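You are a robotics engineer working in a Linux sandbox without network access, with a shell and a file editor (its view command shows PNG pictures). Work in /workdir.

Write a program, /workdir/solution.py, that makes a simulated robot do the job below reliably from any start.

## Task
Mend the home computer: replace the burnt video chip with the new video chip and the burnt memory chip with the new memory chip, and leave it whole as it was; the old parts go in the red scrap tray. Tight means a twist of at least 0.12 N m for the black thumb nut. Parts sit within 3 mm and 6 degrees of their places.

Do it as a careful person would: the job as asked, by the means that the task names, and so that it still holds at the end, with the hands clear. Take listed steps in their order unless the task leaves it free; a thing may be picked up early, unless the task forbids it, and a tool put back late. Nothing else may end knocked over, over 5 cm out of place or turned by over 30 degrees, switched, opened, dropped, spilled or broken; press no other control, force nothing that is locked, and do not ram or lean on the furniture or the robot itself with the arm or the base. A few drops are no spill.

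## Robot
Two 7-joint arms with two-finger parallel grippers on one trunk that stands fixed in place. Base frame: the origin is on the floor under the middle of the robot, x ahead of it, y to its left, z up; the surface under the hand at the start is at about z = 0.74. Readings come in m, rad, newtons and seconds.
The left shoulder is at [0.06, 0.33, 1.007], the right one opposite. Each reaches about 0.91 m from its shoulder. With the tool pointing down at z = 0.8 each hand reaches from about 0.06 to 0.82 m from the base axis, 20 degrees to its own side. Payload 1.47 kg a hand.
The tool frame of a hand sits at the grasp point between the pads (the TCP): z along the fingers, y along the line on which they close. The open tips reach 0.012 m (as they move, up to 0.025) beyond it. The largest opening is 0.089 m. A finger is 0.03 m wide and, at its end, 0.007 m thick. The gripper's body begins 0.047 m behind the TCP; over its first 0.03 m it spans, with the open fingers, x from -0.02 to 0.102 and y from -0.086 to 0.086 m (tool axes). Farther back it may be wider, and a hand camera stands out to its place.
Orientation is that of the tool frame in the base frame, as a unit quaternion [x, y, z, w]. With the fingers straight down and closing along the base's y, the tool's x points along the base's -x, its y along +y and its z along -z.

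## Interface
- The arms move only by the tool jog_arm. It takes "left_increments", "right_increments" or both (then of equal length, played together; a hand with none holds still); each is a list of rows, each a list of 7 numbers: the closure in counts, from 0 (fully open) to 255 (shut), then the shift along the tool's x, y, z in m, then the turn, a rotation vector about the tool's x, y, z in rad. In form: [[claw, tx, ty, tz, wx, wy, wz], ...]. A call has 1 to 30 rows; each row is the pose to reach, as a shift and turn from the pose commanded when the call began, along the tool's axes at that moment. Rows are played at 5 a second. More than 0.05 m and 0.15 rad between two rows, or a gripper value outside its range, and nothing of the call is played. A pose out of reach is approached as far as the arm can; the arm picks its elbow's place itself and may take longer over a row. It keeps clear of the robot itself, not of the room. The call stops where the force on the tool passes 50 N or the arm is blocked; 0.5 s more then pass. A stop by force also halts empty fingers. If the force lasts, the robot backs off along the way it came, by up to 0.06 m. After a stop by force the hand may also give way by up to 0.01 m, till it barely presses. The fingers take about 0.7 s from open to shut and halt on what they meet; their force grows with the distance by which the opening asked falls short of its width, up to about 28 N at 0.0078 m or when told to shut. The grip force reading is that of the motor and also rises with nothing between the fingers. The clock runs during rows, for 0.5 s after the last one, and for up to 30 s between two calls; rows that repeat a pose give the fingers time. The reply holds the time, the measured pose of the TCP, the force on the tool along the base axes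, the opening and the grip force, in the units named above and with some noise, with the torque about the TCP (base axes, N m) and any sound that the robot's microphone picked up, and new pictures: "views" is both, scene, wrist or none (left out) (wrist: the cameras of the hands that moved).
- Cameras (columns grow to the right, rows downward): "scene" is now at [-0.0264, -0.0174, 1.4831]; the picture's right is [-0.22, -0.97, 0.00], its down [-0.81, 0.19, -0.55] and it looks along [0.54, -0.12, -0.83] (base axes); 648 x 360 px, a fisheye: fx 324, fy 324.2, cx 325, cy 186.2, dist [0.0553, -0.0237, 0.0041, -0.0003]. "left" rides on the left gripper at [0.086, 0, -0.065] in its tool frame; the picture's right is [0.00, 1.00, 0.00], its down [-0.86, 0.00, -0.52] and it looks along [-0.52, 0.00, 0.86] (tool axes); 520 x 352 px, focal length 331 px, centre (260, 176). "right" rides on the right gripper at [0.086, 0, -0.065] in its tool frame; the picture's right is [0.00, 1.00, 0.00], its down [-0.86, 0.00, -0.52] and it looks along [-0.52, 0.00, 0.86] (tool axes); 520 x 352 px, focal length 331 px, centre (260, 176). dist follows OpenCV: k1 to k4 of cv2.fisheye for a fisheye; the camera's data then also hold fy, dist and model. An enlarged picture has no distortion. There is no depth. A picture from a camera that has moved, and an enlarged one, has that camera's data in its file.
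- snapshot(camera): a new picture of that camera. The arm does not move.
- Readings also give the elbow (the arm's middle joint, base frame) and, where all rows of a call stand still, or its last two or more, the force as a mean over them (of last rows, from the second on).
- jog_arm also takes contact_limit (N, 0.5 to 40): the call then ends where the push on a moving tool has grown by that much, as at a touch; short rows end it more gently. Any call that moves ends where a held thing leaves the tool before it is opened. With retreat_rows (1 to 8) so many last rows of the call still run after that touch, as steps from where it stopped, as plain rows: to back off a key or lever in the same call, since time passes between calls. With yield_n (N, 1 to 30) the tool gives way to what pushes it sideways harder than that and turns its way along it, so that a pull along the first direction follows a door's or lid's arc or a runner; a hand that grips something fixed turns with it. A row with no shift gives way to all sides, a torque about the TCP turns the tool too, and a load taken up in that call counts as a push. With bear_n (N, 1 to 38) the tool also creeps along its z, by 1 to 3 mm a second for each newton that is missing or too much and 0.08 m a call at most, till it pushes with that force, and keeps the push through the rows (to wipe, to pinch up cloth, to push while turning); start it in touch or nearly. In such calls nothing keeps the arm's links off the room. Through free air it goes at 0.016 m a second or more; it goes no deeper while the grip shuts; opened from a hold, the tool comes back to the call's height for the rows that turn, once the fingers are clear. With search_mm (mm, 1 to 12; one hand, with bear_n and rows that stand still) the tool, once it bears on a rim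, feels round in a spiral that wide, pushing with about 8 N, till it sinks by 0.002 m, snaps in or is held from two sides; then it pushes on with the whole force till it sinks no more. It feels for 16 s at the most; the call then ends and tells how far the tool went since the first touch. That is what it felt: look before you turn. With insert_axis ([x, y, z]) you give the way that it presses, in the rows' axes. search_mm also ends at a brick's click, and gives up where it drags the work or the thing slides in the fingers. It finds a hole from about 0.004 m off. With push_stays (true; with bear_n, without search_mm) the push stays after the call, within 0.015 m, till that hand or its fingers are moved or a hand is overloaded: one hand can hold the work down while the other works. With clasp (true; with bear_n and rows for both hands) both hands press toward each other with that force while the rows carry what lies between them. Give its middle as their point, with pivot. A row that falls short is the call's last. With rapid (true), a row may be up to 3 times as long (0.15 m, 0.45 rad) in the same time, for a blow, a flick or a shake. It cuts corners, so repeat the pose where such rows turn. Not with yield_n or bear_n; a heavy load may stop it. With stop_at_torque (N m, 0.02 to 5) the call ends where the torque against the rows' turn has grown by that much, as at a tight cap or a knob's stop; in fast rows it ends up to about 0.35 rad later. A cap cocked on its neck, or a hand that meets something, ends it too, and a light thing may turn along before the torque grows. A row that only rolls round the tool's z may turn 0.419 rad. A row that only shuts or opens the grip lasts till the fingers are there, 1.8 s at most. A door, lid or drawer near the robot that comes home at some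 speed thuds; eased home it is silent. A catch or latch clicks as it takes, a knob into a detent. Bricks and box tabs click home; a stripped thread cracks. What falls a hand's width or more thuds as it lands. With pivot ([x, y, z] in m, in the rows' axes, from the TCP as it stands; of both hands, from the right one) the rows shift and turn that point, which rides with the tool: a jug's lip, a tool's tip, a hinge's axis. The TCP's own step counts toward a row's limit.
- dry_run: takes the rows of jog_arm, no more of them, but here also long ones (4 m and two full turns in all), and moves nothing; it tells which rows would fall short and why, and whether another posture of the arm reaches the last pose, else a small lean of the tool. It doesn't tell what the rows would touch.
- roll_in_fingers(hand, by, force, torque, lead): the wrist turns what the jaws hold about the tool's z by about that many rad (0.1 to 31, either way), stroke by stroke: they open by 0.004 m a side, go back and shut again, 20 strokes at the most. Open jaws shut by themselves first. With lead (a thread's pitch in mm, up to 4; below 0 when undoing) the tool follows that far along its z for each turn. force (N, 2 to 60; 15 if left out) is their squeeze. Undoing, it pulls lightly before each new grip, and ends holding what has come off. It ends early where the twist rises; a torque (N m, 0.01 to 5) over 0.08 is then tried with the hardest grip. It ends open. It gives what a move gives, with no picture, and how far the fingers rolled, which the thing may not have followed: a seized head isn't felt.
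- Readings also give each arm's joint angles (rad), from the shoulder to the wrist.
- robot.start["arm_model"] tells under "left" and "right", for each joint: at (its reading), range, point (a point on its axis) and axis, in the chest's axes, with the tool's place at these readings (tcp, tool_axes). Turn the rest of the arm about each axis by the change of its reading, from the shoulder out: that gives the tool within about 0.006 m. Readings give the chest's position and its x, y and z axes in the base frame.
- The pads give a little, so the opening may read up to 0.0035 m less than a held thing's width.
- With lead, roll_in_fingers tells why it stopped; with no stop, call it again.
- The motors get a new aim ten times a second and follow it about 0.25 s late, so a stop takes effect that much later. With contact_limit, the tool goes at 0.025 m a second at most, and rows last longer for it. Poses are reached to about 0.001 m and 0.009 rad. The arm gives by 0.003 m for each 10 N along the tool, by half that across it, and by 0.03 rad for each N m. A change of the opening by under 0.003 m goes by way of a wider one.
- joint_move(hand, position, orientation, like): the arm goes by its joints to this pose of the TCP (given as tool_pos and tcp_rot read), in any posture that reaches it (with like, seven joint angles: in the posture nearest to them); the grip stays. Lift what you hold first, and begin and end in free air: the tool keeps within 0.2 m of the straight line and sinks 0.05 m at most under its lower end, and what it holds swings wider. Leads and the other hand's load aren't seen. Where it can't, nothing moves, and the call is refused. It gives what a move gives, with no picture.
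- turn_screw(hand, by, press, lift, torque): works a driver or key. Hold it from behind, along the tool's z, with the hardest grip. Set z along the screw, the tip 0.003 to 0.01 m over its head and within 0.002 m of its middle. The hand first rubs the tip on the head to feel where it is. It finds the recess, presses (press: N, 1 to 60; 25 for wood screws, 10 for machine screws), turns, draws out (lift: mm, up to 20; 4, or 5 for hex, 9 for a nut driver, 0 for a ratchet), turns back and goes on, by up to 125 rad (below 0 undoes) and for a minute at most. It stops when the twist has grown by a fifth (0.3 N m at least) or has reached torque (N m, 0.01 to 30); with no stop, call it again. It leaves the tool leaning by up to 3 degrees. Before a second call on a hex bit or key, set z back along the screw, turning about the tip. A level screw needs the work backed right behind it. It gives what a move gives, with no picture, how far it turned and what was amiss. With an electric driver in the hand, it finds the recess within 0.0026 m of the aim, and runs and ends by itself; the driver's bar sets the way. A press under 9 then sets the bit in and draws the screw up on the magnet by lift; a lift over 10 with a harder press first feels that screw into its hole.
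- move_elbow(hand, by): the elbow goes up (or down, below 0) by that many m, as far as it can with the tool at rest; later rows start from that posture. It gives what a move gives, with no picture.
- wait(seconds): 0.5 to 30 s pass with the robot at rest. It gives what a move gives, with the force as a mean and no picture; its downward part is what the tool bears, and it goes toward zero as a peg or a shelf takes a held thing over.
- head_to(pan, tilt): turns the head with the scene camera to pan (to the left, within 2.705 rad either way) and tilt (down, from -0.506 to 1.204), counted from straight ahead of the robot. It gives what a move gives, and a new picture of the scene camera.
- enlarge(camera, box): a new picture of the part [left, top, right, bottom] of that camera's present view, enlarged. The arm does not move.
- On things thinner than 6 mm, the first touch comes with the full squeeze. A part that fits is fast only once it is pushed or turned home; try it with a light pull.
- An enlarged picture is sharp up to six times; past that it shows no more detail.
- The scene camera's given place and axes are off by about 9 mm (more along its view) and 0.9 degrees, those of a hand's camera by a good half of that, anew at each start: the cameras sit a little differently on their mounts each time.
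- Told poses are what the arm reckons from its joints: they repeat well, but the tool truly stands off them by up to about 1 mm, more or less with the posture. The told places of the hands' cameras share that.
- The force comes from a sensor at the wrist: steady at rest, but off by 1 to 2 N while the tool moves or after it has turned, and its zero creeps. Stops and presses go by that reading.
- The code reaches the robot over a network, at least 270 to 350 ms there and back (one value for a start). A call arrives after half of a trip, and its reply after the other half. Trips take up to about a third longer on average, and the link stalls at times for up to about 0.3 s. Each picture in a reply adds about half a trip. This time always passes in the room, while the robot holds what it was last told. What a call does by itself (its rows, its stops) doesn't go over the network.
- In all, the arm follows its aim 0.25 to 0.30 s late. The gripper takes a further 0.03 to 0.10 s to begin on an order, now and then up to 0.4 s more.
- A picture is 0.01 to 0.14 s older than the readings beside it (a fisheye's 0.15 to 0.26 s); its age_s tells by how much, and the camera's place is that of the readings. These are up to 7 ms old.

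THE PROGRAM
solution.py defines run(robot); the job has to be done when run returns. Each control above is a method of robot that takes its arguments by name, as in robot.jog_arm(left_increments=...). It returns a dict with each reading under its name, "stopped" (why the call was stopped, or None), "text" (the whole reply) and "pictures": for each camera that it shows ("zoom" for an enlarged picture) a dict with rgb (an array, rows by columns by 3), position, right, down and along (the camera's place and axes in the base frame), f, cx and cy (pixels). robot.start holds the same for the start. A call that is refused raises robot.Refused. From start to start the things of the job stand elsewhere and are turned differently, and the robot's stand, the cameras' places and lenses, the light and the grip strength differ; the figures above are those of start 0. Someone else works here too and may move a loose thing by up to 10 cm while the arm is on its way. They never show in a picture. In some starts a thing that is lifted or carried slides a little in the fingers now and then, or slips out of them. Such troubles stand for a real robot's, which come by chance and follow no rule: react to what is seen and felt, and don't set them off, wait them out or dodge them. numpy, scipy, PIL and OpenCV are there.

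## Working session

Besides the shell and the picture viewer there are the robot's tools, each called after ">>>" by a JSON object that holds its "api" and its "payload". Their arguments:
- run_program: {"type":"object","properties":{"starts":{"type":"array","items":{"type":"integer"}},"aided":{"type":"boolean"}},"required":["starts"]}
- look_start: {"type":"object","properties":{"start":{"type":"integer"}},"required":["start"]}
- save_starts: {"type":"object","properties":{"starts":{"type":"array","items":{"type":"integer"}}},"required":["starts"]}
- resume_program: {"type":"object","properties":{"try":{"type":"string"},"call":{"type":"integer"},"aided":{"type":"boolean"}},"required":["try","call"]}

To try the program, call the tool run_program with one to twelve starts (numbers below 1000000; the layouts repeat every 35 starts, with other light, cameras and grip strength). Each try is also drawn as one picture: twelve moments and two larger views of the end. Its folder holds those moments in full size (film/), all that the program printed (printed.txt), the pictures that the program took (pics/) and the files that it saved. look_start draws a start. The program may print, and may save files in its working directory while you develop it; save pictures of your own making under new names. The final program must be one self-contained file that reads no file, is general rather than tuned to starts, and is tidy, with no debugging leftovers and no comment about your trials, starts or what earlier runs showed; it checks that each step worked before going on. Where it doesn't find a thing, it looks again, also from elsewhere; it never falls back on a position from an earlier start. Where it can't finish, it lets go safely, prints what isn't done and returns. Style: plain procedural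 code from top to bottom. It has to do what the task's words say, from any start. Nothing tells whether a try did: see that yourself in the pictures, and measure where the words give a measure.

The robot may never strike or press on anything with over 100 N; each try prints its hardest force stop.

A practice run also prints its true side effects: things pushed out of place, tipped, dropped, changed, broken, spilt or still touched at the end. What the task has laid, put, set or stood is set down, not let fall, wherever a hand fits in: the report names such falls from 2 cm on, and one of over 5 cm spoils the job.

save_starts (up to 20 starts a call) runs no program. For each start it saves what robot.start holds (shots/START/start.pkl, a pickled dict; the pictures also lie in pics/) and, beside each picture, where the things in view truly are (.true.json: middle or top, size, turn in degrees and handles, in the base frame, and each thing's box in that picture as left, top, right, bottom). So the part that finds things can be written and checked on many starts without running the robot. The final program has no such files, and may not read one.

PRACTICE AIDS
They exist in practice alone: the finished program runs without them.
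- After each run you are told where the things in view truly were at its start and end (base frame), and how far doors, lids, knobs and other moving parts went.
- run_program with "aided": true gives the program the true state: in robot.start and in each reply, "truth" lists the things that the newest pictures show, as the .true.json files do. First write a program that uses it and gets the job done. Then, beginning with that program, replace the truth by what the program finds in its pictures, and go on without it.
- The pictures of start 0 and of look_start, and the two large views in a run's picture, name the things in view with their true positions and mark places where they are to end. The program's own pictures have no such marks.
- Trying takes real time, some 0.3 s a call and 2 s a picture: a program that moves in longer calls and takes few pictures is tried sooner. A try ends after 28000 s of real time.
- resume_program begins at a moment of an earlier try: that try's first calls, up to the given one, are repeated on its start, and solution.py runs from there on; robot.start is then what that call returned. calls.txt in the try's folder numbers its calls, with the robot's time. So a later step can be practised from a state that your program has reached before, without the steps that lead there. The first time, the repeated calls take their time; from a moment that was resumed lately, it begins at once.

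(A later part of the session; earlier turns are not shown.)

```bash
cd /workdir && cat src/e_handling.py
```

```text
# ---------------------------------------------------------------- taking and setting down

LEANS = np.arange(-30, 61, 6) * DEG  # away from the camera, whose housing is in the way
PLAY = 10 * MM  # by how much the fingers stand wider than a part before and after they hold it


def proper_grips(name):
    """The tool poses, in the part's frame, with which the part goes into its seat."""
    thing = THINGS[name]
    place = thing["hold"].mean(axis=0) * [1, 1, 0] + UP * (thing["tips"] + tip_reach(np.ptp(thing["hold"][:, 1])))
    return [pointing(place, yaw) for yaw in np.arange(0, 360, 45 if name in STUDS else 180) * DEG]


def plumb_strain(hand, pose):
    """The strain of a pose from which the tool may hardly lean, even when a little higher."""
    reached = in_reach(hand, moved(pose, UP * 0.015))
    lean = angle_between(reached, pose)
    return strain(hand, reached) + 10 * lean if lean < 4.2 * DEG else np.inf


def onward_strain(hand, name):
    """How awkward for this hand the place is at which the part is to end."""
    if name.startswith("burnt"):
        return 8 * max(-spare_reach(hand, pointing(THINGS["scrap tray"]["pose"][:3, 3], 0)), 0)
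    return plumb_strain(hand, pointing(seat_of(name)[:3, 3] + UP * 0.03, usual_yaw(hand)))


def plan_proper_grip(name):
    """(hand, tool pose, width) to take the part as it goes into its seat; None if it can't be."""
    thing, heights = THINGS[name], height_map(2 * MM, name)
    width = np.ptp(thing["hold"][:, 1])
    points = hand_points(width + PLAY)
    plans = []
    for hand, grip in itertools.product(SIDE, proper_grips(name)):
        tool, at_seat = thing["pose"] @ grip, seat_of(name) @ grip
        if name in STUDS:
            at_seat = pointing(at_seat[:3, 3], usual_yaw(hand))
        cost = plumb_strain(hand, tool)
        if name.startswith("burnt"):
            cost += onward_strain(hand, name)
        else:
            cost += plumb_strain(hand, at_seat) + 0.1 * angle_between(tool, at_seat)
        if cost < np.inf and tilt_of(thing["pose"]) < DEG and clearance(heights, tool, points) > MM:
            plans.append((cost, hand, in_reach(hand, tool), width))
    return min(plans, key=first)[1:] if plans else None


def righting(name, grip):
    """The tool's roll and lean at which a part held with this grip is as upright as it can be.

    Toward its camera the tool can lean only till the palm comes down as low as the part.
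    """
    x, y, z = grip[:3, 2]
    roll, lean = np.clip(-np.arcsin(np.clip(y, -1, 1)), -0.5, 0.5), np.clip(np.arctan2(x, -z), -0.9, LEANS[-1])
    while lean < LEANS[0]:
        upward = leaned((0, 0, 0), 0, roll, lean)[2, :3]
        if (PALM @ upward).min() > (placed(grip, THINGS[name]["bounds"]) @ upward).min():
            break
        lean = min(lean + 4 * DEG, LEANS[0])
    return roll, lean


def unsteadiness(name, grip, width):
    """How badly a part that is still needed would lie, and how far fall, if set down with this grip.

    A chip is best turned over by way of its end, for it does not stay on its side.
    """
    tool = leaned((0, 0, 0), 0, *righting(name, grip))
    stance = tool @ grip
    fall = placed(stance, THINGS[name]["bounds"])[:, 2].min() - placed(tool, finger_blocks(width))[..., 2].min()
    return (4 * tilt_of(stance) + 2 * abs(stance[2, int("chip" in name)]) + 80 * max(fall, 0)) * ("burnt" not in name)


def grip_directions(name, body):
    """Ways to close on a box of a part, as (cost, axis of the part, tool pose with the TCP at its middle).

    A way costs more where it is askew, above all to a thin box.
    """
    pose, sizes = THINGS[name]["pose"], np.ptp(body, axis=0)
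    middle = placed(pose, body.mean(axis=0))
    for axis, sign, twist in itertools.product(range(3), (1, -1), np.array([0, -10, 10, -30, 30]) * DEG):
        across = sign * pose[:3, axis]
        slope = np.arcsin(np.clip(across[2], -1, 1))
        if abs(slope) > 45 * DEG or sizes[axis] + PLAY > FULL_OPENING:
            continue
        for roll, lean in itertools.product(np.array([0, -8, 8, -16, 16, -28, 28]) * DEG, LEANS):
            tool = leaned(middle, np.arctan2(across[1], across[0]) + np.pi / 2 + twist, roll - slope, lean)
            yield (abs(twist) + abs(roll)) * max(2, 0.03 / sizes[axis]) + 0.1 * (axis != 1), axis, tool


def easiest_grip(name, body, failed):
    """(cost, plan) of the easiest firm grip on a box of the part that is unlike the failed ones."""
    pose = THINGS[name]["pose"]
    with_part, without_part = height_map(2 * MM), height_map(2 * MM, name)
    sizes, solid = np.ptp(body, axis=0), lattice(body, MM)
    height = np.ptp(placed(pose, solid)[:, 2])
    hands = [(hand_points(size + PLAY), hand_points(size)) for size in sizes]
    pads = [lattice(box(-15, 15, 0, 0, -20, 0), 2 * MM) + UP * tip_reach(size) for size in sizes]
    faces = [[placed(pose, solid[solid[:, axis] == end]) for end in set(body[:, axis])] for axis in range(3)]
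    onward = {hand: onward_strain(hand, name) if name.startswith("burnt") else 0 for hand in SIDE}
    plans = []
    for cost, axis, tool in grip_directions(name, body):
        lows = pads[axis] @ tool[2, :3]
        tool = tool @ frame(-pads[axis][lows < lows.min() + sizes.min()].mean(axis=0))
        cost += sum(np.exp(-3 * angle_between(between(pose, tool), old)) for old in failed)
        at_best = unsteadiness(name, moved(between(tool, pose), UP * 0.03), sizes[axis])
        for hand in SIDE:
            effort, sideways = cost + strain(hand, tool) + onward[hand], np.cross(UP, tool[:3, 1])
            plans += [(effort + 25 * abs(aside) + at_best, at_best, hand, axis, moved(tool, sideways * aside))
                      for aside in np.array([0, -6, 6, -12, 12, -18, 18]) * MM if effort < np.inf]
    best = (np.inf, None)
    for cost, at_best, hand, axis, tool in sorted(plans, key=first):
        if cost > best[0]:
            break
        rise = UP - tool[2, 1] * tool[:3, 1]
        tool = moved(tool, -rise * height / 2)
        for _ in range(3):
            room = min(clearance(with_part, tool, hands[axis][0]), clearance(without_part, tool, hands[axis][1]))
            tool = moved(tool, rise / rise[2] * max(MM - room, 0))
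        touching = [placed(np.linalg.inv(tool), face) for face in faces[axis]]
        area = min(((abs(face[:, 0]) < FINGER_HALF_WIDTH) & (face[:, 2] < tip_reach(sizes[axis]))).sum()
                   for face in touching) * MM ** 2
        firmness = area / min(*np.delete(sizes, axis), 0.018) ** 2
        if room > 0 and firmness > 0.35 and spare_reach(hand, tool) > 0:
            cost += 3 * max(0.8 - firmness, 0) + unsteadiness(name, between(tool, pose), sizes[axis]) - at_best
            best = min(best, (cost, (hand, tool, sizes[axis])), key=first)
    return best


def plan_any_grip(name, failed):
    """(hand, tool pose, width) to take the part by its hold or as a whole, to move it elsewhere."""
    thing = THINGS[name]
    bodies = [thing["hold"]] + [thing["bounds"]] * (not np.allclose(thing["hold"], thing["bounds"]))
    _, plan = min((easiest_grip(name, body, failed) for body in bodies), key=first)
    if plan is None:
        thing["sure"] = False
        raise Setback(f"no grip reaches the {name}")
    return plan


def locate_with_neighbours(robot, name):
    """Measure where a loose part is, and the tray and the pad if they may be in the way."""
    locate(robot, name)
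    for other in ("scrap tray", "chip pad"):
        near = THINGS[other]
        if not near["sure"] and near["pose"] is not None and apart(near["pose"], THINGS[name]["pose"]) < 0.12:
            pose = examine(robot, other, near["pose"])
            near.update(pose=near["pose"] if pose is None else pose, sure=True)
            locate(robot, name)


def take(robot, name, failed):
    """Close the fingers on a part and lift it a little; failed holds the grips tried in vain."""
    thing = THINGS[name]
    if failed or not thing["seated"]:
        locate_with_neighbours(robot, name)
        thing["seated"] &= bool(apart(thing["pose"], seat_of(name)) < 3 * MM)
    if thing["seated"]:
        thing["pose"] = seat_of(name)
    proper = plan_proper_grip(name) if thing["seated"] or len(failed) % 3 < 2 else None
    hand, tool, width = proper or plan_any_grip(name, failed)
    if proper and name in STUDS:
        thing["pose"] = frame(thing["pose"][:3, 3], UP * yaw_and_lean(tool)[0])
    failed.append(between(thing["pose"], tool))
    travel(robot, hand, moved(tool, UP * 0.02), width + PLAY)
    for force in (5, 5, 7):
        if not glide(robot, hand, tool, contact_limit=force):
            settle(robot, hand, tool)
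            break
        if tool_of(hand)[2, 3] < tool[2, 3] + 2 * MM:
            glide(robot, hand, moved(tool_of(hand), UP * 0.5 * MM))
            break
    else:
        raise Setback(f"the fingers met something on their way to the {name}")
    grip = between(tool_of(hand), thing["pose"])
    set_opening(robot, hand, 0.0)
    if abs(READING[hand + "_opening"] - width) > (min(4 * MM, 0.6 * width) if proper else 0.6 * width):
        set_opening(robot, hand, width + PLAY)
        raise Setback(f"the fingers missed the {name}")
    HELD.update(hand=hand, name=name, grip=grip, width=width, proper=bool(proper))
    if thing["seated"] and name in STUDS:
        unscrew(robot, hand)
    if glide(robot, hand, in_reach(hand, at_height(AIM[hand], tool[2, 3] + 0.016)), contact_limit=20):
        release(robot)
        thing["seated"] = True
        raise Setback(f"the {name} does not come free")
    thing["seated"] = False
    failed.clear()


def release(robot):
    """Open the fingers and draw them up off the part."""
    hand, name = HELD["hand"], HELD["name"]
    THINGS[name].update(pose=levelled(tool_of(hand) @ HELD["grip"], 50 * DEG), sure=HELD["proper"])
    HELD.clear()
    set_opening(robot, hand, min(READING[hand + "_opening"] + PLAY + 2 * MM, FULL_OPENING))
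    glide(robot, hand, in_reach(hand, moved(AIM[hand], UP * 0.03)))


def resting_tool(tool, place):
    """The tool pose, turned like tool, at which the held part rests with its middle over place."""
    shapes, part = THINGS[HELD["name"]]["shapes"], tool @ HELD["grip"]
    return moved(tool, place - (*middle_of(shapes, part)[:2], placed(part, corners_of(shapes))[:, 2].min()))


def set_down(robot, tool):
    """Lower the held part to about this tool pose, till it is felt to rest, and let go."""
    hand, name = HELD["hand"], HELD["name"]
    travel(robot, hand, moved(tool, UP * 0.055))
    if spare_reach(hand, moved(tool, UP * 0.055)) < 0:
        glide(robot, hand, in_reach(hand, moved(tool, UP * 0.02)))
    for _ in range(3):
        touched = glide(robot, hand, moved(tool, -UP * 0.018), contact_limit=3.5)
        if touched and tool_of(hand)[2, 3] < tool[2, 3] + (3 if HELD["proper"] else 6) * MM:
            break
    if not touched or tool_of(hand)[2, 3] > tool[2, 3] + 0.012:
        raise Setback(f"the {name} did not come to rest where it should")
    release(robot)
    pose, corners = THINGS[name]["pose"], corners_of(THINGS[name]["shapes"])
    THINGS[name]["pose"] = moved(pose, -UP * clearance(height_map(0, name), pose, corners))


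def free_places(name, stance):
    """Bare places on the bench with room for the fingers and for the part to tip, nearest its seat first."""
    size = max(THINGS[name]["radius"], np.ptp(placed(stance, THINGS[name]["bounds"])[:, 2]), 0.033)
    bare = BENCH["bare"] & (height_map(0) < BENCH_Z + MM)
    room = cv2.distanceTransform(bare, cv2.DIST_L2, 5) * MAP_CELL
    places = lattice(box(-300, 300, -400, 400, 0, 0), 0.015) + at_height(seat_of(name), BENCH_Z)[:3, 3]
    columns, rows = cells(places).T
    places = places[room[rows, columns] > size + 0.012]
    return sorted(places, key=lambda place: apart(frame(place), seat_of(name)))


def plan_free_place():
    """The tool pose that stands the held part where it is easy to take to its seat."""
    hand, name = HELD["hand"], HELD["name"]
    seat, heights = seat_of(name), height_map(6 * MM)
    least = min(onward_strain(side, name) for side in SIDE)
    fitters = [side for side in SIDE if onward_strain(side, name) <= least + 0.5]
    points = hand_points(READING[hand + "_opening"] + PLAY)
    roll, lean = righting(name, HELD["grip"])
    best = (np.inf, None)
    for place in free_places(name, leaned((0, 0, 0), 0, roll, lean) @ HELD["grip"]):
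        distance = 5 * apart(frame(place), seat)
        if distance < best[0] and any(0.05 < spare_reach(side, pointing(place, 0)) < 0.38 for side in fitters):
            for yaw in ALL_ROUND[::2]:
                tool = resting_tool(leaned(place, yaw, roll, lean), place)
                tool = moved(tool, UP * max(BENCH_Z - placed(tool, points)[:, 2].min(), 0))
                askew = abs(wrapped(yaw_of(tool @ HELD["grip"]) - yaw_of(seat))) * (name not in STUDS)
                cost = distance + strain(hand, tool) - (np.pi - tilt_of(tool)) + 0.3 * askew
                if cost < best[0] and clearance(heights, tool, points) > -MM:
                    best = (cost, tool)
    if best[1] is None:
        raise Setback(f"there is no free place for the {name}")
    return best[1]


def tip_over(robot, hand, name):
    """With the shut fingers, nudge a chip that stands on end onto its pins."""
    thing = THINGS[name]
    way, top = -thing["pose"][:3, 2] * [1, 1, 0], placed(thing["pose"], thing["bounds"])[:, 2].max()
    yaw = usual_yaw(hand) + wrapped(4 * np.arctan2(way[1], way[0])) / 4
    behind = pointing(at_height(thing["pose"], top - 8 * MM + tip_reach(0))[:3, 3] - 0.03 * way, yaw)
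    travel(robot, hand, behind, 0.0)
    glide(robot, hand, in_reach(hand, moved(behind, 0.04 * way)), contact_limit=8)
    thing["pose"] = at_height(moved(levelled(thing["pose"], np.inf), thing["radius"] * way), BENCH_Z)


def put_aside(robot):
    """Stand the held part on a free place; a place at which that fails isn't tried again."""
    hand, name, tool = HELD["hand"], HELD["name"], plan_free_place()
    stance = tool @ HELD["grip"]
    try:
        set_down(robot, tool)
    except Setback:
        cv2.circle(BENCH["bare"], cells(stance[None, :3, 3])[0].tolist(), 10, 0, -1)
        raise
    if "chip" in name and abs(stance[2, 0]) > 0.85 and tilt_of(stance) < 97 * DEG:
        tip_over(robot, hand, name)


def plan_tray_place():
    """The tool pose that lays the held chip in the tray, tipped as little as reach allows.

    The fingers, or at worst the chip, may come down on the chip that is already there.
    """
    hand, tray, heights = HELD["hand"], THINGS["scrap tray"]["pose"], height_map(6 * MM)
    chip = placed(HELD["grip"], lattice(THINGS[HELD["name"]]["bounds"], 8 * MM))
    points = np.vstack([hand_points(READING[hand + "_opening"] + PLAY + 2 * MM), chip])
    plans = []
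    for yaw, lean in itertools.product(ALL_ROUND, np.arange(-42, 57, 7) * DEG):
        over_origin = resting_tool(leaned((0, 0, 0), yaw, 0, lean), np.zeros(3))
        effort = abs((over_origin @ HELD["grip"])[2, 0]) + 0.1 * abs(wrapped(yaw - yaw_and_lean(AIM[hand])[0]))
        for place in lattice(box(-36, 36, -18, 18, TRAY_FLOOR, TRAY_FLOOR), 0.0095):
            tool = moved(over_origin, placed(tray, place))
            if spare_reach(hand, moved(tool, UP * 0.01)) > 0:
                plans.append((effort + strain(hand, tool) + 2 * np.hypot(abs(place[0]) - 0.024, place[1]), tool))
    best = (np.inf, None)
    for cost, tool in sorted(plans, key=first):
        if cost < best[0]:
            columns, rows = cells(placed(tool, chip)).T
            under = heights[rows, columns].max() - tray[2, 3] - TRAY_FLOOR * MM
            lift = max(-clearance(heights, tool, points), 0)
            if max(under, lift) < 0.012:
                best = min(best, (cost + 150 * under + 60 * lift, moved(tool, UP * lift)), key=first)
    if best[1] is None:
        raise Setback("there is no place within reach in the scrap tray")
    return best[1]


def in_tray(name):
    place = between(THINGS["scrap tray"]["pose"], THINGS[name]["pose"])[:3, 3]
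    return (abs(place) < THINGS["scrap tray"]["bounds"].max(axis=0) - 6 * MM).all()


# ---------------------------------------------------------------- fitting parts

THREAD_PITCH, THREAD_LENGTH = 0.8 * MM, 4.8 * MM
TIGHT = 0.17  # N m: the twist asked for, with room for the error of the sensor


def inspect_grip(robot):
    """Measure how the part sits in the fingers; tells whether it can be fitted like that."""
    hand, name = HELD["hand"], HELD["name"]
    shapes, doubt = THINGS[name]["shapes"], SLID_DOWN if name in STUDS else GRIPPED
    view = look(robot, hand, name, tool_of(hand) @ HELD["grip"], 0.012)
    poses = [refine([view], shapes, moved(view["tool"] @ HELD["grip"], -UP * slide * MM), doubt)
             for slide in (0, -2, 2, 4, 6, 8)]
    scores = [quality(view, shapes, pose) - 0.01 * count for count, pose in enumerate(poses)]
    if max(scores) < THINGS[name]["enough"]:
        return False
    HELD["grip"] = between(view["tool"], poses[np.argmax(scores)])
    return HELD["grip"][2, 2] < -np.cos(5 * DEG)


def snapped():
    """Whether a part was heard to snap into its seat, and not to pop out again."""
    heard = " ".join(SOUNDS)
    return heard.count("snap") > heard.count("pop")


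def insert(robot):
    """Bring the held part into its seat, or a nut onto its stud; tells whether it went in."""
    hand, name = HELD["hand"], HELD["name"]
    seat, entry = seat_of(name), THINGS[name]["entry"]
    home = THREAD_LENGTH if name in STUDS else 0.0
    if name in STUDS:
        seat = moved(seat, turn=UP * (usual_yaw(hand) - yaw_of(seat @ np.linalg.inv(HELD["grip"]))))

    def over_seat(shift):
        tool = in_reach(hand, moved(seat, shift) @ np.linalg.inv(HELD["grip"]))
        return moved(tool, (moved(seat, shift) - tool @ HELD["grip"])[:3, 3])

    travel(robot, hand, over_seat(UP * (entry + 0.012)))
    ring = [(0, 0, 0)] + [1.3 * MM * np.array([np.cos(a), np.sin(a), 0])
                          for a in np.array([90, 270, 30, 210, 150, 330]) * DEG]
    for count, shift in enumerate(ring):
        if count in (0, 3) and not inspect_grip(robot):
            return False
        above = over_seat(shift + UP * (entry + 3 * MM))
        glide(robot, hand, above)
        settle(robot, hand, above)
        SOUNDS.clear()
        for force in (4, 6):
            glide(robot, hand, moved(above, -UP * (entry + 7 * MM - home)), contact_limit=force)
            height = (tool_of(hand) @ HELD["grip"] - seat)[2, 3]
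            if height < home + 1.5 * MM or snapped():
                return True
        glide(robot, hand, above)
    return False


def press_home(robot, name):
    """Push a part that lies loose in its seat with the shut fingers till it snaps in."""
    above = placed(seat_of(name), UP * (THINGS[name]["top"] + tip_reach(0) + 6 * MM))
    hand = hand_for(seat_of(name))
    for force in (5, 10):
        travel(robot, hand, pointing(above, usual_yaw(hand)), 0.0)
        feel_down(robot, hand, 0.014, force)
        if snapped():
            return
    THINGS[name]["seated"] = False
    raise Setback(f"the {name} does not snap in")


def turn_wrist(robot, hand, wrist, lead=0.0, regrip=False, **options):
    """Roll the tool till its last joint is at wrist, following a thread of that lead.

    With regrip the fingers let go for the roll and shut again after it.
    """
    angle = wrist_of(hand) - wrist
    opening = READING[hand + "_opening"] + PLAY if regrip else 0.0
    rows = [(opening, UP * lead * turn / (2 * np.pi), UP * turn)
            for turn in np.linspace(0, angle, int(abs(angle) / 0.415) + 2)]
    return jog(robot, hand, rows + [(0.0, *rows[-1][1:])] if regrip else rows[1:], **options)


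def unscrew(robot, hand):
    """Turn the held nut stroke by stroke till a light pull lifts it."""
    turned = 0.0
    for stroke in range(14):
        if stroke:
            turn_wrist(robot, hand, -WRIST_RANGE, regrip=True)
        turned += WRIST_RANGE - wrist_of(hand)
        turn_wrist(robot, hand, WRIST_RANGE, THREAD_PITCH * (stroke < 8))
        if turned / (2 * np.pi) * THREAD_PITCH > THREAD_LENGTH:
            on_stud = AIM[hand]
            glide(robot, hand, moved(on_stud, UP * 5 * MM), contact_limit=5)
            if tool_of(hand)[2, 3] > on_stud[2, 3] + 3 * MM:
                return
            glide(robot, hand, on_stud)


def tighten(robot, hand):
    """Turn the held nut home; tells whether it is then felt to bear the twist of a tight nut.

    After a stop the wrist swings back and slackens the nut, so these last turns have none.
    """
    turn_wrist(robot, hand, 1.5, regrip=True)
    turn_wrist(robot, hand, -0.5)
    set_opening(robot, hand, READING[hand + "_opening"] + PLAY)
    zero = READING[hand + "_moment"][2]
    set_opening(robot, hand, 0.0)
    for _ in range(12):
        turn_wrist(robot, hand, wrist_of(hand) - 0.1)
        if READING[hand + "_moment"][2] - zero > TIGHT:
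            return True
    return False


def screw_on(robot):
    """Turn the held nut down its stud till it is tight, and let go."""
    hand, name = HELD["hand"], HELD["name"]
    grip = proper_grips(name)[0]
    centred = in_reach(hand, pointing((seat_of(name) @ grip)[:3, 3] + UP * THREAD_LENGTH, usual_yaw(hand)))
    set_opening(robot, hand, READING[hand + "_opening"] + PLAY)
    settle(robot, hand, centred)
    set_opening(robot, hand, 0.0)
    HELD["grip"] = np.linalg.inv(grip)
    glide(robot, hand, moved(centred, -UP * MM))
    for stroke in range(14):
        reply = turn_wrist(robot, hand, -WRIST_RANGE, THREAD_PITCH * (stroke < 7), stop_at_torque=TIGHT)
        if reply["stopped"] and tighten(robot, hand):
            release(robot)
            return
        turn_wrist(robot, hand, WRIST_RANGE, regrip=True)
    release(robot)
    raise Setback(f"the {name} does not get tight")


# ---------------------------------------------------------------- the job

def take_off(robot, name, failed):
    """Take a part off the computer and stand it on the bench."""
    take(robot, name, failed)
    put_aside(robot)
    if name == "shield":
        SURVEYS.append(survey(robot)[0])


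def scrap(robot, name, failed):
    """Pull a burnt chip and lay it in the scrap tray; one that fell in there may stay if it can't be taken."""
    tray = THINGS["scrap tray"]
    if not tray["sure"]:
        locate(robot, "scrap tray")
    try:
        take(robot, name, failed)
    except Setback:
        if not in_tray(name):
            raise
    if HELD:
        locate(robot, "scrap tray")
        set_down(robot, plan_tray_place())
    THINGS[name]["sure"] = False
    locate(robot, name)
    if not in_tray(name):
        raise Setback(f"the {name} is not in the tray")


def fit(robot, name, failed):
    """Take a part, by way of a free place if it lies awkwardly, and make it fast in its seat."""
    thing = THINGS[name]
    take(robot, name, failed)
    for _ in range(3):
        if not HELD["proper"]:
            put_aside(robot)
            take(robot, name, failed)
    if not (HELD["proper"] and insert(robot)):
        raise Setback(f"the {name} needs a better grip")
    if name in STUDS:
        screw_on(robot)
    else:
        release(robot)
    thing.update(pose=seat_of(name), sure=True, seated=True)
    error = between(seat_of(name), locate(robot, name))
    if np.linalg.norm(error[:3, 3]) > 2 * MM or angle_between(error, frame()) > 4 * DEG and name not in STUDS:
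        thing["seated"] = name in STUDS and apart(error, frame()) < 3 * MM
        raise Setback(f"the {name} does not sit right")
    if name not in (*STUDS, "shield") and not snapped():
        press_home(robot, name)


def let_go(robot):
    """Get rid of a held part safely: on a free place, or else on whatever is under it."""
    try:
        if HELD:
            put_aside(robot)
    except Setback as setback:
        print("Setback:", setback)
        if HELD:
            feel_down(robot, HELD["hand"], 0.12, 4)
            release(robot)


def attempt(robot, step, *arguments):
    """Do a step, again after each setback; tells whether it got done."""
    for _ in range(8):
        try:
            let_go(robot)
            step(robot, *arguments)
            return True
        except (Setback, robot.Refused) as setback:
            print("Setback:", setback)
    return False


def wake_up(robot):
    for table in (READING, SOUNDS, HELD, SURVEYS):
        table.clear()
    note(robot.start)
    list_things()
    BENCH["places"] = map_points(MAP_REACH, MAP_CELL) + MAP_MIDDLE
    BENCH["heights"] = np.float32(BENCH["places"][..., 2])
    for camera in (*SIDE, "scene"):
        BIAS[camera], LENS[camera] = np.zeros(3), np.zeros(7)
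    for hand in SIDE:
        joint = robot.start["arm_model"][hand]["point"][0]
        SHOULDER[hand] = READING["chest position"] + np.array(joint) @ READING["chest axes"]
        AIM[hand], OPENING[hand] = tool_of(hand), FULL_OPENING
        FIRST_VIEW[hand] = view_from(robot.start["pictures"][hand], hand)


def run(robot):
    wake_up(robot)
    steps = [(take_off, name) for name in (*STUDS, "shield")]
    for kind, cover in (("video", "heat sink"), ("memory", "clock board")):
        steps += [(take_off, cover), (scrap, f"burnt {kind} chip"), (fit, f"new {kind} chip"), (fit, cover)]
    steps += [(fit, name) for name in ("shield", *STUDS)]
    for step, name in list(steps) if attempt(robot, get_bearings) else ():
        if attempt(robot, step, name, []):
            steps.remove((step, name))
        elif THINGS[name]["seated"] or (step is fit and name not in STUDS):
            break
    for hand in SIDE:
        attempt(robot, rest, hand)
    for step, name in steps:
        print("Not done:", step.__name__.replace("_", " "), "the", name)
    if not steps:
        print("Both chips are replaced and the computer is shut again.")
```

```bash
cd /workdir && cat src/a_models.py src/b_robot.py
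```

```text
"""Mend the home computer: swap its burnt video and memory chips and close it again.

Poses are 4 x 4 matrices. A part's frame lies in the middle of its foot, with x along
its long side and z up. The computer's frame lies on the bench, under the middle of
its shield. Shapes are written in mm; everything else is in m, rad and N.
"""
import itertools

import cv2
import numpy as np
from scipy.spatial.transform import Rotation

MM = 0.001
DEG = np.pi / 180
UP = np.array([0.0, 0.0, 1.0])


# ---------------------------------------------------------------- geometry

def first(entry):
    return entry[0]


def frame(place=(0, 0, 0), turn=(0, 0, 0)):
    """A pose from a position and a rotation vector."""
    pose = np.eye(4)
    pose[:3, :3] = cv2.Rodrigues(np.array(turn, float))[0]
    pose[:3, 3] = place
    return pose


def turn_of(pose):
    return Rotation.from_matrix(pose[:3, :3]).as_rotvec()


def between(pose, other):
    """The other pose, seen from pose."""
    return np.linalg.inv(pose) @ other


def placed(pose, points):
    return np.asarray(points) @ pose[:3, :3].T + pose[:3, 3]


def moved(pose, shift=(0, 0, 0), turn=(0, 0, 0)):
    """The pose shifted along, and turned in place about, the base axes."""
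    result = frame(turn=turn) @ pose
    result[:3, 3] = pose[:3, 3] + shift
    return result


def at_height(pose, z):
    return moved(pose, UP * (z - pose[2, 3]))


def yaw_of(pose):
    return np.arctan2(pose[1, 0], pose[0, 0])


def tilt_of(pose):
    return np.arccos(np.clip(pose[2, 2], -1, 1))


def levelled(pose, limit=6 * DEG):
    """The pose set upright if it nearly is so."""
    return frame(pose[:3, 3], UP * yaw_of(pose)) if tilt_of(pose) < limit else pose


def apart(pose, other):
    """The level distance between two poses."""
    return np.linalg.norm(pose[:2, 3] - other[:2, 3])


def wrapped(angle):
    return (angle + np.pi) % (2 * np.pi) - np.pi


def pointing(place, yaw, lean=(0, 0, 0)):
    """A tool pose with the fingers down and the camera toward yaw, then leaned over."""
    return frame(place, lean) @ frame(turn=UP * yaw) @ frame(turn=(np.pi, 0, 0))


def yaw_and_lean(pose):
    """The yaw and the lean from which pointing() makes this tool pose."""
    axis = np.array([pose[1, 2], -pose[0, 2], 0])
    lean = axis * np.arccos(np.clip(-pose[2, 2], -1, 1)) / (np.linalg.norm(axis) + 1e-12)
    return yaw_of(frame(turn=-lean) @ pose), lean


def leaned(place, yaw, roll, lean):
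    """A tool pose rolled toward one finger, then leaned about the line on which they close."""
    return pointing(place, yaw) @ frame(turn=(roll, 0, 0)) @ frame(turn=(0, lean, 0))


def swung(pose, pivot, angle):
    """The pose turned about the upright line through pivot."""
    return frame(pivot, UP * angle) @ frame(-pivot) @ pose


def angle_between(pose, other):
    return np.arccos(np.clip(((pose[:3, :3] * other[:3, :3]).sum() - 1) / 2, -1, 1))


def close_to(pose, other, distance, angle):
    return np.linalg.norm((pose - other)[:3, 3]) < distance and angle_between(pose, other) < angle


def box(x0, x1, y0, y1, z0, z1):
    return np.array(list(itertools.product((x0, x1), (y0, y1), {z0, z1}))) * MM


def disc(x, y, radius, z0, z1):
    angles = np.arange(24) * np.pi / 12
    return np.array([(x + radius * np.cos(a), y + radius * np.sin(a), z)
                     for a in angles for z in {z0, z1}]) * MM


def lattice(corners, spacing):
    """Points that fill the box round the corners."""
    sides = [np.linspace(low, high, int(np.ceil((high - low) / spacing)) + 1)
             for low, high in zip(corners.min(axis=0), corners.max(axis=0))]
    return np.stack(np.meshgrid(*sides), axis=-1).reshape(-1, 3)


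# ---------------------------------------------------------------- the things of the job
# A shape is (corners of a convex solid, colour, tint). The tint is the mix of red, green
# and blue in which its outline stands out; without one the outline is not measured.
# Shapes are listed from the bottom up.

BACKGROUND, BLACK, WHITE, TIN = (110, 110, 110), (42, 42, 43), (205, 205, 200), (160, 160, 158)
YELLOW, SKY, LIME, PINK = (150, 128, 36), (72, 122, 162), (85, 150, 90), (190, 115, 140)
GREEN, BLUE, RED, BROWN = (30, 85, 50), (52, 82, 135), (122, 36, 32), (78, 54, 36)
LIGHT, DARK, ANY_TINT = (0.3, 0.5, 0.2), (-0.3, -0.5, -0.2), (0.0, 0.0, 0.0)
REDDER, BLUER, UNBLUE = (1.0, -1.0, 0.0), (0.0, -1.0, 1.0), (0.0, 0.0, -1.0)
STUDS = {"far left nut": (-62, 48), "far right nut": (62, 48), "near nut": (62, -48)}
VIDEO_SOCKET, MEMORY_SOCKET = (-4, 36), (-6, -35)
OTHER_CHIPS = ((114, -38, 36, PINK), (114, -2, 36, LIME), (-4, 1, 51, WHITE))  # x, y, length, label
SHIELD_TOP, TRAY_FLOOR = 43, 4
PROPPED = [(0, 0, 0), (0, 24, 0), (0, -24, 0), (29, 0, 0), (-29, 0, 0)]
THINGS = {}


def shifted(shapes, x, y, z):
    return [(points + np.array([x, y, z]) * MM, colour, tint) for points, colour, tint in shapes]


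def corners_of(shapes):
    return np.vstack([points for points, _, _ in shapes])


def span_of(shapes):
    return np.linalg.norm(np.ptp(corners_of(shapes), axis=0))


def middle_of(shapes, pose):
    return placed(pose, (corners_of(shapes).min(axis=0) + corners_of(shapes).max(axis=0)) / 2)


def chip_shapes(length, colour, burnt=False):
    half = length / 2
    shapes = [(box(0.5 - half, half - 0.5, -8, 8, 0, 5), None, None),
              (box(-half, half, -7, 7, 4, 9), BLACK, None),
              (box(-0.29 * length, 0.395 * length, -5.1, 5.1, 9, 9), colour, LIGHT),
              (disc(3.6 - half, 0, 2.95, 9, 9), WHITE, LIGHT)]
    if burnt:
        for size, shade in ((7, BROWN), (5, (48, 41, 36))):
            blotch = disc(0, 0, size, 9, 9) * [length / 28, 1, 1]
            shapes.append((blotch + [0.08 * length * MM, 0, 0], shade, None))
    return shapes


def shield_corner_shapes():
    """The four corners of the shield's top, then the holes in three of them."""
    corners = itertools.product(*(set(axis) for axis in zip(*STUDS.values())))
    return ([(disc(x, y, 6, 31, 31), TIN, None) for x, y in corners]
            + [(disc(x, y, 2.8, 31, 31), (80, 80, 78), DARK) for x, y in STUDS.values()])


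def shield_shapes():
    shapes = [(box(-74, 74, -60, 60, 0, 31), None, None)]
    shapes += [(box(-52, 50, y - 16, y + 16, 31, 31), TIN, None) for y in (-28, 28)]
    for x, y in itertools.product(range(-44, 41, 7), (-28, 28)):
        shapes.append((box(x, x + 2.5, y - 10, y + 10, 31, 31), (80, 80, 78), DARK))
    return shapes + shield_corner_shapes()[4:] + [(box(-20, 20, -2, 2, 31, 49), None, None)]


def nut_shapes():
    side, face, bore = (28, 28, 29), (40, 39, 42), (6, 6, 6)
    return [(disc(0, 0, 2.75, 0, 0), bore, DARK), (disc(0, 0, 6.4, 0, 0), face, ANY_TINT),
            (disc(0, 0, 6.4, 0, 5), side, ANY_TINT), (disc(0, 0, 10, 5, 5), face, ANY_TINT),
            (disc(0, 0, 10, 5, 16), side, ANY_TINT), (disc(0, 0, 10, 16, 16), face, ANY_TINT),
            (disc(0, 0, 2.75, 16, 16), bore, DARK)]


def sink_shapes():
    metal, gaps = (125, 48, 38), (58, 20, 16)
    fins = [(box(-19, 19, y - 0.95, y + 0.95, 18, 18), metal, (1.0, -0.5, 0.0)) for y in range(-10, 11, 5)]
    return [(box(-19, 19, -11, 11, 0, 18), metal, REDDER), (box(-19, 19, -11, 11, 18, 18), gaps, None)] + fins


def clock_shapes():
    bracket = [box(41.5, 44, -14, 14, 0, 4.8), box(35, 44, -14, -11.5, 0, 4.8), box(35, 44, 11.5, 14, 0, 4.8)]
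    walls = [wall * [end, 1, 1] for wall in bracket for end in (-1, 1)]
    return [(wall * [1, 1, 0], WHITE, LIGHT) for wall in walls] + [(wall, TIN, None) for wall in walls] + [
        (box(-44.8, 44.8, -14.8, 14.8, 4.8, 6.6), BLUE, BLUER),
        (box(-37.4, -30.6, -9.9, 9.9, 6.6, 9.4), BLACK, UNBLUE),
        (box(-26.4, -19.6, -9.9, 9.9, 6.6, 9.4), BLACK, UNBLUE),
        (disc(30, 0, 6, 9.6, 9.6), (170, 170, 175), (1.0, 0.0, 0.0)),
        (box(-9.7, 13.7, -11.7, 11.7, 6.6, 14.5), BLACK, UNBLUE)]


def tray_shapes():
    rim = np.vstack([disc(x, y, 8, 22, 22) for x in (-53.8, 53.8) for y in (-36.3, 36.3)])
    return [(np.vstack([rim, rim * [1, 1, 0]]), RED, REDDER),
            (box(-57, 57, -39, 39, TRAY_FLOOR, TRAY_FLOOR), RED, None)]


def computer_shapes():
    shapes = [(box(-98, 168, -14, 14, 0, 3), None, None),
              (box(-88, 158, -82, 82, 0, 18), (160, 170, 155), None),
              (box(-78, 148, -76, 76, 12, 12), GREEN, None),
              (box(112, 144, 26, 68, 12, 30), TIN, None)]
    for (x, y), half in ((VIDEO_SOCKET, 27.5), (MEMORY_SOCKET, 20)):
        shapes.append((box(x - half, x + half, y - 9.7, y + 9.7, 12, 14.8), BLACK, None))
    shapes += [(box(x - 2.5, x + 2.5, -46, -24, 12, 26), BLACK, None) for x in (-44, 32)]
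    for x, y, length, colour in OTHER_CHIPS:
        shapes += shifted(chip_shapes(length, colour), x, y, 13)
    return shapes + [(disc(x, y, 4, 12, 55), (80, 85, 30), None) for x, y in STUDS.values()]


def shut_computer_shapes():
    nuts = [shape for x, y in STUDS.values() for shape in shifted(nut_shapes(), x, y, SHIELD_TOP)]
    return computer_shapes() + shifted(shield_shapes(), 0, 0, 12) + nuts


def add_thing(name, shapes):
    """Enter a thing; its pose is None till it is seen, and is sure once it is measured.

    tilts are the ways in which it may lie, rivals the things that it may be mistaken
    for, and enough is the quality of a fit at which it counts as recognised.
    """
    points = corners_of(shapes) / MM
    (x0, y0, _), (x1, y1, top) = points.min(axis=0), points.max(axis=0)
    THINGS[name] = {"shapes": shapes, "bounds": box(x0, x1, y0, y1, 0, top), "top": top * MM,
                    "radius": np.linalg.norm(points[:, :2], axis=1).max() * MM,
                    "tilts": (), "rivals": (), "enough": 0.63, "pose": None, "sure": False}


def add_part(name, shapes, hold, tips, seat, entry):
    """Enter a part of the computer.

    hold is the box that the fingers take to fit it, with their tips that many mm above
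    the foot. seat is its place in the computer; entry is how far above that it starts to go in.
    """
    add_thing(name, shapes)
    THINGS[name].update(hold=box(*hold), tips=tips * MM, seat=frame(np.array(seat) * MM),
                        entry=entry * MM, seated=False)


def list_things():
    THINGS.clear()
    add_thing("computer", computer_shapes())
    add_thing("scrap tray", tray_shapes())
    add_thing("chip pad", [(box(-35.5, 35.5, -37.5, 37.5, 0, 8), PINK, REDDER)])
    for name, stud in STUDS.items():
        add_part(name, nut_shapes(), (-10, 10, -10, 10, 0, 16), 3, (*stud, SHIELD_TOP), 11.6)
        THINGS[name].update(tilts=[(angle, 0, 0) for angle in (0, 180, 90, 56)], enough=0.55)
    add_part("shield", shield_shapes(), (-20, 20, -2, 2, 31, 49), 34.5, (0, 0, 12), 13)
    add_part("heat sink", sink_shapes(), (-19, 19, -11, 11, 0, 18), 7, (*VIDEO_SOCKET, 18), 4.8)
    add_part("clock board", clock_shapes(), (-10, 14, -12, 12, 6.6, 15), 8, (*MEMORY_SOCKET, 21), 4.8)
    THINGS["shield"]["tilts"] = [(0, 0, 0), (15, 0, 0), (-15, 0, 0), (0, 15, 0), (0, -15, 0)]
    THINGS["heat sink"]["tilts"] = PROPPED + [(180, 0, 0), (90, 0, 0), (-90, 0, 0), (0, 90, 0)]
    THINGS["clock board"]["tilts"] = PROPPED + [(180, 0, 0), (110, 0, 0), (-110, 0, 0)]
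    for kind, length, colour, socket in (("video", 51, YELLOW, VIDEO_SOCKET),
                                         ("memory", 36, SKY, MEMORY_SOCKET)):
        for state in ("burnt", "new"):
            add_part(f"{state} {kind} chip", chip_shapes(length, colour, state == "burnt"),
                     (-length / 2, length / 2, -8, 8, 0, 9), 3.6, (*socket, 13), 4.5)
            rivals = [chip_shapes(length, other) for other in (WHITE, LIME, PINK)]
            rivals.append(chip_shapes(length, colour, state != "burnt"))
            THINGS[f"{state} {kind} chip"].update(tilts=PROPPED, rivals=rivals)


def seat_of(name):
    return THINGS["computer"]["pose"] @ THINGS[name]["seat"]


# ---------------------------------------------------------------- the robot and the room round it

SIDE = {"left": 1, "right": -1}
BENCH_Z = 0.74
ARM_LENGTH, WRIST_BACK, WRIST_ASIDE, WRIST_RANGE = 0.645, 0.247, 0.076, 2.8
REST_POSTURE = (0.1, 0.5, -0.6, 1.6, 0.3, 1.1, -2.2)  # elbow up and a little out
FULL_OPENING, FINGER_HALF_WIDTH = 0.0889, 0.015
CAMERA_MOUNT, PALM, WRIST_SWEEP = (0.086, 0, -0.065), box(-25, 115, -65, 65, -47, -47), disc(0, 0, 125, -280, -215)
FARTHEST_LOOKOUT, WORK_RADIUS, TRUNK_CLEARANCE = 0.86, 0.45, 0.3
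CLUTTER_ASIDE, CLUTTER_HEIGHT = 0.32, 0.09
SHEET_BEHIND, SHEET_SLOPE = 0.265, 1.4  # instruction sheets lean on the wall behind the computer
MAP_MIDDLE, MAP_REACH, MAP_CELL = np.array([0.6, 0, BENCH_Z]), 0.7, 2 * MM

READING = {}   # the newest readings
SOUNDS = []    # what the microphone has picked up
SHOULDER = {}  # per hand
AIM = {}       # per hand: the commanded pose
OPENING = {}   # per hand: the commanded opening
BIAS = {}      # per camera or hand: the shift that makes their told places agree
HELD = {}      # hand, name, width and grip (the pose in the tool frame) of the part being carried
BENCH = {}     # maps: the "places" of their cells, "bare" where nothing lies, "heights" of other things


class Setback(Exception):
    """A step went wrong, but may be tried again."""


def note(reply):
    READING.update(reply)
    SOUNDS.extend(line for line in reply["text"].splitlines() if line.startswith("heard"))
    return reply


def tool_of(hand):
    """The measured pose of the tool."""
    turn = Rotation.from_quat(READING[hand + "_tcp_rot"]).as_rotvec()
    return frame(READING[hand + "_tool_pos"] + BIAS[hand], turn)


def wrist_of(hand):
    """The angle of the last joint, counted so that it grows with the tool's yaw."""
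    return SIDE[hand] * READING[hand + "_joint angles"][6]


def usual_yaw(hand):
    """The yaw that has the hand's camera on its inner side."""
    return -SIDE[hand] * np.pi / 2


def bearing(hand, pose):
    return np.arctan2(pose[1, 3] - SHOULDER[hand][1], pose[0, 3] - SHOULDER[hand][0])


def tip_reach(opening):
    """How far the fingertips stand out beyond the TCP."""
    return np.sqrt(0.055 ** 2 - (min(opening, FULL_OPENING) / 2 - 0.009) ** 2) - 0.030


def finger_blocks(opening):
    tip, half = tip_reach(opening) / MM, opening / 2 / MM
    return [box(-wide, wide, side * half, side * (half + thick), -47, tip - back)
            for side in (-1, 1) for wide, thick, back in ((15, 7, 0), (15, 13, 17), (16, 22, 42))]


def hand_points(opening):
    blocks = finger_blocks(opening) + [box(-20, 102, -86, 86, -55, -47), box(-45, 115, -50, 50, -85, -77)]
    return np.vstack([lattice(block, 8 * MM) for block in blocks] + [WRIST_SWEEP])


def spare_reach(hand, pose):
    """How much farther the arm could stretch with the tool in this pose."""
    way = pose[:3, 3] - WRIST_BACK * pose[:3, 2] - SHOULDER[hand]
    along = way @ pose[:3, 2]
    return ARM_LENGTH - np.hypot(np.sqrt(way @ way - along ** 2) - WRIST_ASIDE, along)


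def in_reach(hand, pose):
    """The pose, leaned about the fingertips by as little as the arm needs to get there."""
    tips = placed(pose, UP * tip_reach(0))
    axis = np.array([np.sin(bearing(hand, pose)), -np.cos(bearing(hand, pose)), 0])
    step = frame(tips, axis * 0.5 * DEG) @ frame(-tips)
    while spare_reach(hand, pose) < 0 and pose[2, 2] < -0.4:
        pose = step @ pose
    return pose


def strain(hand, pose):
    """How awkward a pose is for the arm; infinite where it should not go."""
    (yaw, lean), way = yaw_and_lean(pose), bearing(hand, pose)
    twist, spare = abs(wrapped(yaw - way - 0.15 * SIDE[hand])), spare_reach(hand, pose)
    inward = max(-pose[:2, 2] @ (np.cos(way), np.sin(way)), 0)
    cramped = max(spare - 0.3, TRUNK_CLEARANCE - placed(pose, -UP * WRIST_BACK)[0], 0)
    if twist > 2.7 or inward > 0.5 or cramped > 0.1 or spare < 0:
        return np.inf
    return np.linalg.norm(lean) + inward + 8 * cramped + 0.05 * twist ** 2 + 0.1 * at_rest(hand)


def rest_pose(hand):
    return pointing((0.56, 0.58 * SIDE[hand], 0.97), usual_yaw(hand))


def at_rest(hand):
    return apart(AIM[hand], rest_pose(hand)) < 0.02


def contorted(hand):
    """Whether the shoulder has swung far round or the wrist has flipped over."""
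    angles = READING[hand + "_joint angles"]
    return abs(angles[0] - REST_POSTURE[0]) > 2.0 or angles[5] < 0


def hand_for(pose):
    """The hand that is best placed to work at this pose."""
    if HELD:
        return HELD["hand"]
    return max(SIDE, key=lambda hand: min(spare_reach(hand, pointing(pose[:3, 3], 0)), 0.02)
               - 0.03 * at_rest(hand) + 0.01 * SIDE[hand] * pose[1, 3])


def cells(points):
    """The columns and rows of the maps at which these points lie."""
    last = 2 * round(MAP_REACH / MAP_CELL)
    return np.clip(np.round((points[:, :2] - MAP_MIDDLE[:2]) / MAP_CELL) + last // 2, 0, last).astype(np.int32)


def relief(thing):
    """A map of the heights of a thing's upper side; parts, unlike the computer and the tray, have no hollows."""
    layer = np.zeros_like(BENCH["heights"])
    slopes = np.array([axis / axis[2] for axis in (UP, *thing["pose"][:3, :3].T) if abs(axis[2]) > 0.5]).T
    for points, _, _ in thing["shapes"]:
        corners = placed(thing["pose"], points)
        outline = cells(corners)
        inside = np.zeros(np.ptp(outline, axis=0)[::-1] + 1, np.uint8)
        cv2.fillConvexPoly(inside, cv2.convexHull(outline - outline.min(axis=0)), 1)
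        rows, columns = (np.argwhere(inside) + outline.min(axis=0)[::-1]).T
        tops = ((corners @ slopes).max(axis=0) - BENCH["places"][rows, columns, :2] @ slopes[:2]).min(axis=1)
        layer[rows, columns] = np.maximum(tops, layer[rows, columns]) if "seat" in thing else tops
    return layer


def height_map(margin, without=None):
    """How high the things on the bench stand, each grown sideways by margin."""
    heights = BENCH["heights"]
    for name, thing in THINGS.items():
        if thing["pose"] is not None and name not in (without, HELD.get("name")):
            heights = np.maximum(heights, relief(thing))
    size = 2 * round(margin / MAP_CELL) + 1
    return cv2.dilate(heights, cv2.getStructuringElement(cv2.MORPH_ELLIPSE, (size, size)))


def clearance(heights, pose, points):
    """How far the points, fixed to this pose, could sink before they touch anything."""
    points = placed(pose, points)
    columns, rows = cells(points).T
    return (points[:, 2] - heights[rows, columns]).min()


def ground_at(place, without):
    """The height of the surface on which a thing would come to lie at that place."""
    columns, rows = cells(place + lattice(box(-10, 10, -10, 10, 0, 0), 4 * MM)).T
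    return np.median(height_map(0, without)[rows, columns])


# ---------------------------------------------------------------- moving

def jog(robot, hand, rows, **options):
    """Play rows of (opening, shift, turn) and keep track of the commanded pose."""
    before = tool_of(hand)
    table = [[round(255 * max(1 - opening / FULL_OPENING, 0)), *map(float, shift), *map(float, turn)]
             for opening, shift, turn in rows]
    reply = note(robot.jog_arm(**{hand + "_increments": table}, **options))
    OPENING[hand], shift, turn = rows[-1]
    straight = np.linalg.norm(turn) < DEG and np.linalg.norm(shift) > 2 * MM
    if straight and "row's line" in reply["text"]:
        way = AIM[hand][:3, :3] @ shift / np.linalg.norm(shift)
        AIM[hand] = moved(AIM[hand], way * (way @ (tool_of(hand) - AIM[hand])[:3, 3]))
    elif reply["stopped"] or "out of reach" in reply["text"]:
        AIM[hand] = tool_of(hand)
    else:
        AIM[hand] = AIM[hand] @ frame(shift, turn)
        AIM[hand] = frame(AIM[hand][:3, 3], turn_of(AIM[hand]))
    if HELD.get("hand") == hand:
        check_hold(robot, reply, before)
    return reply


def check_hold(robot, reply, before):
    """Notice a part that has slipped out since the tool was at before, and keep in mind where."""
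    hand, name = HELD["hand"], HELD["name"]
    if "left the tool" in reply["text"]:
        note(robot.wait(seconds=1.0))
    if READING[hand + "_opening"] < 0.35 * HELD["width"]:
        last = moved(before, (tool_of(hand) - before)[:3, 3] / 2) @ HELD["grip"]
        fallen = at_height(levelled(last, np.inf), ground_at(last[:3, 3], name))
        THINGS[name].update(pose=fallen, sure=False, seated=False)
        HELD.clear()
        set_opening(robot, hand, READING[hand + "_opening"] + 5 * MM)
        raise Setback(f"the {name} slipped out of the fingers")


def set_opening(robot, hand, opening):
    jog(robot, hand, [(opening, (0, 0, 0), (0, 0, 0))])


def path(hand, goal, stride):
    """Poses on the straight way to goal, turning the way that the last joint allows."""
    start = AIM[hand]
    (yaw, lean), (goal_yaw, goal_lean) = yaw_and_lean(start), yaw_and_lean(goal)
    turn = wrapped(goal_yaw - yaw)
    wrist = wrist_of(hand) + turn - bearing(hand, goal) + bearing(hand, start)
    turn += wrapped(wrist) - wrist
    shift, tip = goal[:3, 3] - start[:3, 3], goal_lean - lean
    count = int(max(np.linalg.norm(shift) / stride, (abs(turn) + np.linalg.norm(tip)) / 0.145)) + 1
    return [pointing(start[:3, 3] + share * shift, yaw + share * turn, lean + share * tip)
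            for share in np.arange(1, count + 1) / count]


def glide(robot, hand, goal, opening=None, **options):
    """Move straight to goal. Tells whether a touch, asked for by contact_limit, ended it."""
    opening = OPENING[hand] if opening is None else opening
    for _ in range(5):
        steps = [between(AIM[hand], pose) for pose in path(hand, goal, 0.025 if HELD else 0.045)]
        reply = jog(robot, hand, [(opening, step[:3, 3], turn_of(step)) for step in steps[:20]], **options)
        if reply["stopped"] and "left the tool" not in reply["text"]:
            if options:
                return True
            raise Setback(f"the {hand} arm was stopped: {reply['stopped']}")
        if len(steps) <= 20 and not reply["stopped"] and close_to(tool_of(hand), goal, 0.01, 5 * DEG):
            return False
    raise Setback(f"the {hand} arm did not get to its goal")


def settle(robot, hand, goal):
    """Take out what is left of the error after a move to goal."""
    tips = UP * tip_reach(0)
    for _ in range(3):
        now = tool_of(hand)
        if np.linalg.norm(placed(now, tips) - placed(goal, tips)) < 0.4 * MM and angle_between(now, goal) < 0.4 * DEG:
            break
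        AIM[hand] = now
        glide(robot, hand, goal)
    AIM[hand] = goal


def travel(robot, hand, goal, opening=None):
    """Go up, across and down to goal, clear of all known things and of the other hand."""
    for side in SIDE if apart(goal, rest_pose(hand)) > 0.02 else ():
        if side != hand or (not HELD and contorted(hand)):
            rest(robot, side)
    points = hand_points(READING[hand + "_opening"])
    if opening is not None:
        points = np.vstack([points, hand_points(opening)])
    if HELD.get("hand") == hand:
        points = np.vstack([points, placed(HELD["grip"], lattice(THINGS[HELD["name"]]["bounds"], 8 * MM))])
    tallest_loose = THINGS["scrap tray" if THINGS["shield"]["seated"] else "shield"]["top"]
    heights = np.maximum(height_map(12 * MM), BENCH_Z + tallest_loose - 6 * MM)
    start, goal = AIM[hand], in_reach(hand, goal)
    level = 12 * MM + max(pose[2, 3] - clearance(heights, pose, points)
                          for pose in [start] + path(hand, goal, 0.01))
    if level > start[2, 3] + 2 * MM:
        glide(robot, hand, in_reach(hand, at_height(start, level)))
    if level > goal[2, 3] + 2 * MM:
        glide(robot, hand, in_reach(hand, at_height(goal, level)), opening)
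    glide(robot, hand, goal, opening)


def rest(robot, hand):
    """Take a hand out of the way, and its arm back into the posture that it works best in."""
    goal = rest_pose(hand)
    if not at_rest(hand):
        travel(robot, hand, goal)
    if abs(np.subtract(READING[hand + "_joint angles"], REST_POSTURE)).max() > 1.0:
        note(robot.joint_move(hand=hand, position=list(goal[:3, 3] - BIAS[hand]), like=list(REST_POSTURE),
                              orientation=list(Rotation.from_matrix(goal[:3, :3]).as_quat())))
        AIM[hand] = tool_of(hand)


def feel_down(robot, hand, depth, force):
    """Lower the tool by depth at the most; tells whether it met that force."""
    return glide(robot, hand, moved(AIM[hand], -UP * depth), contact_limit=force)
```

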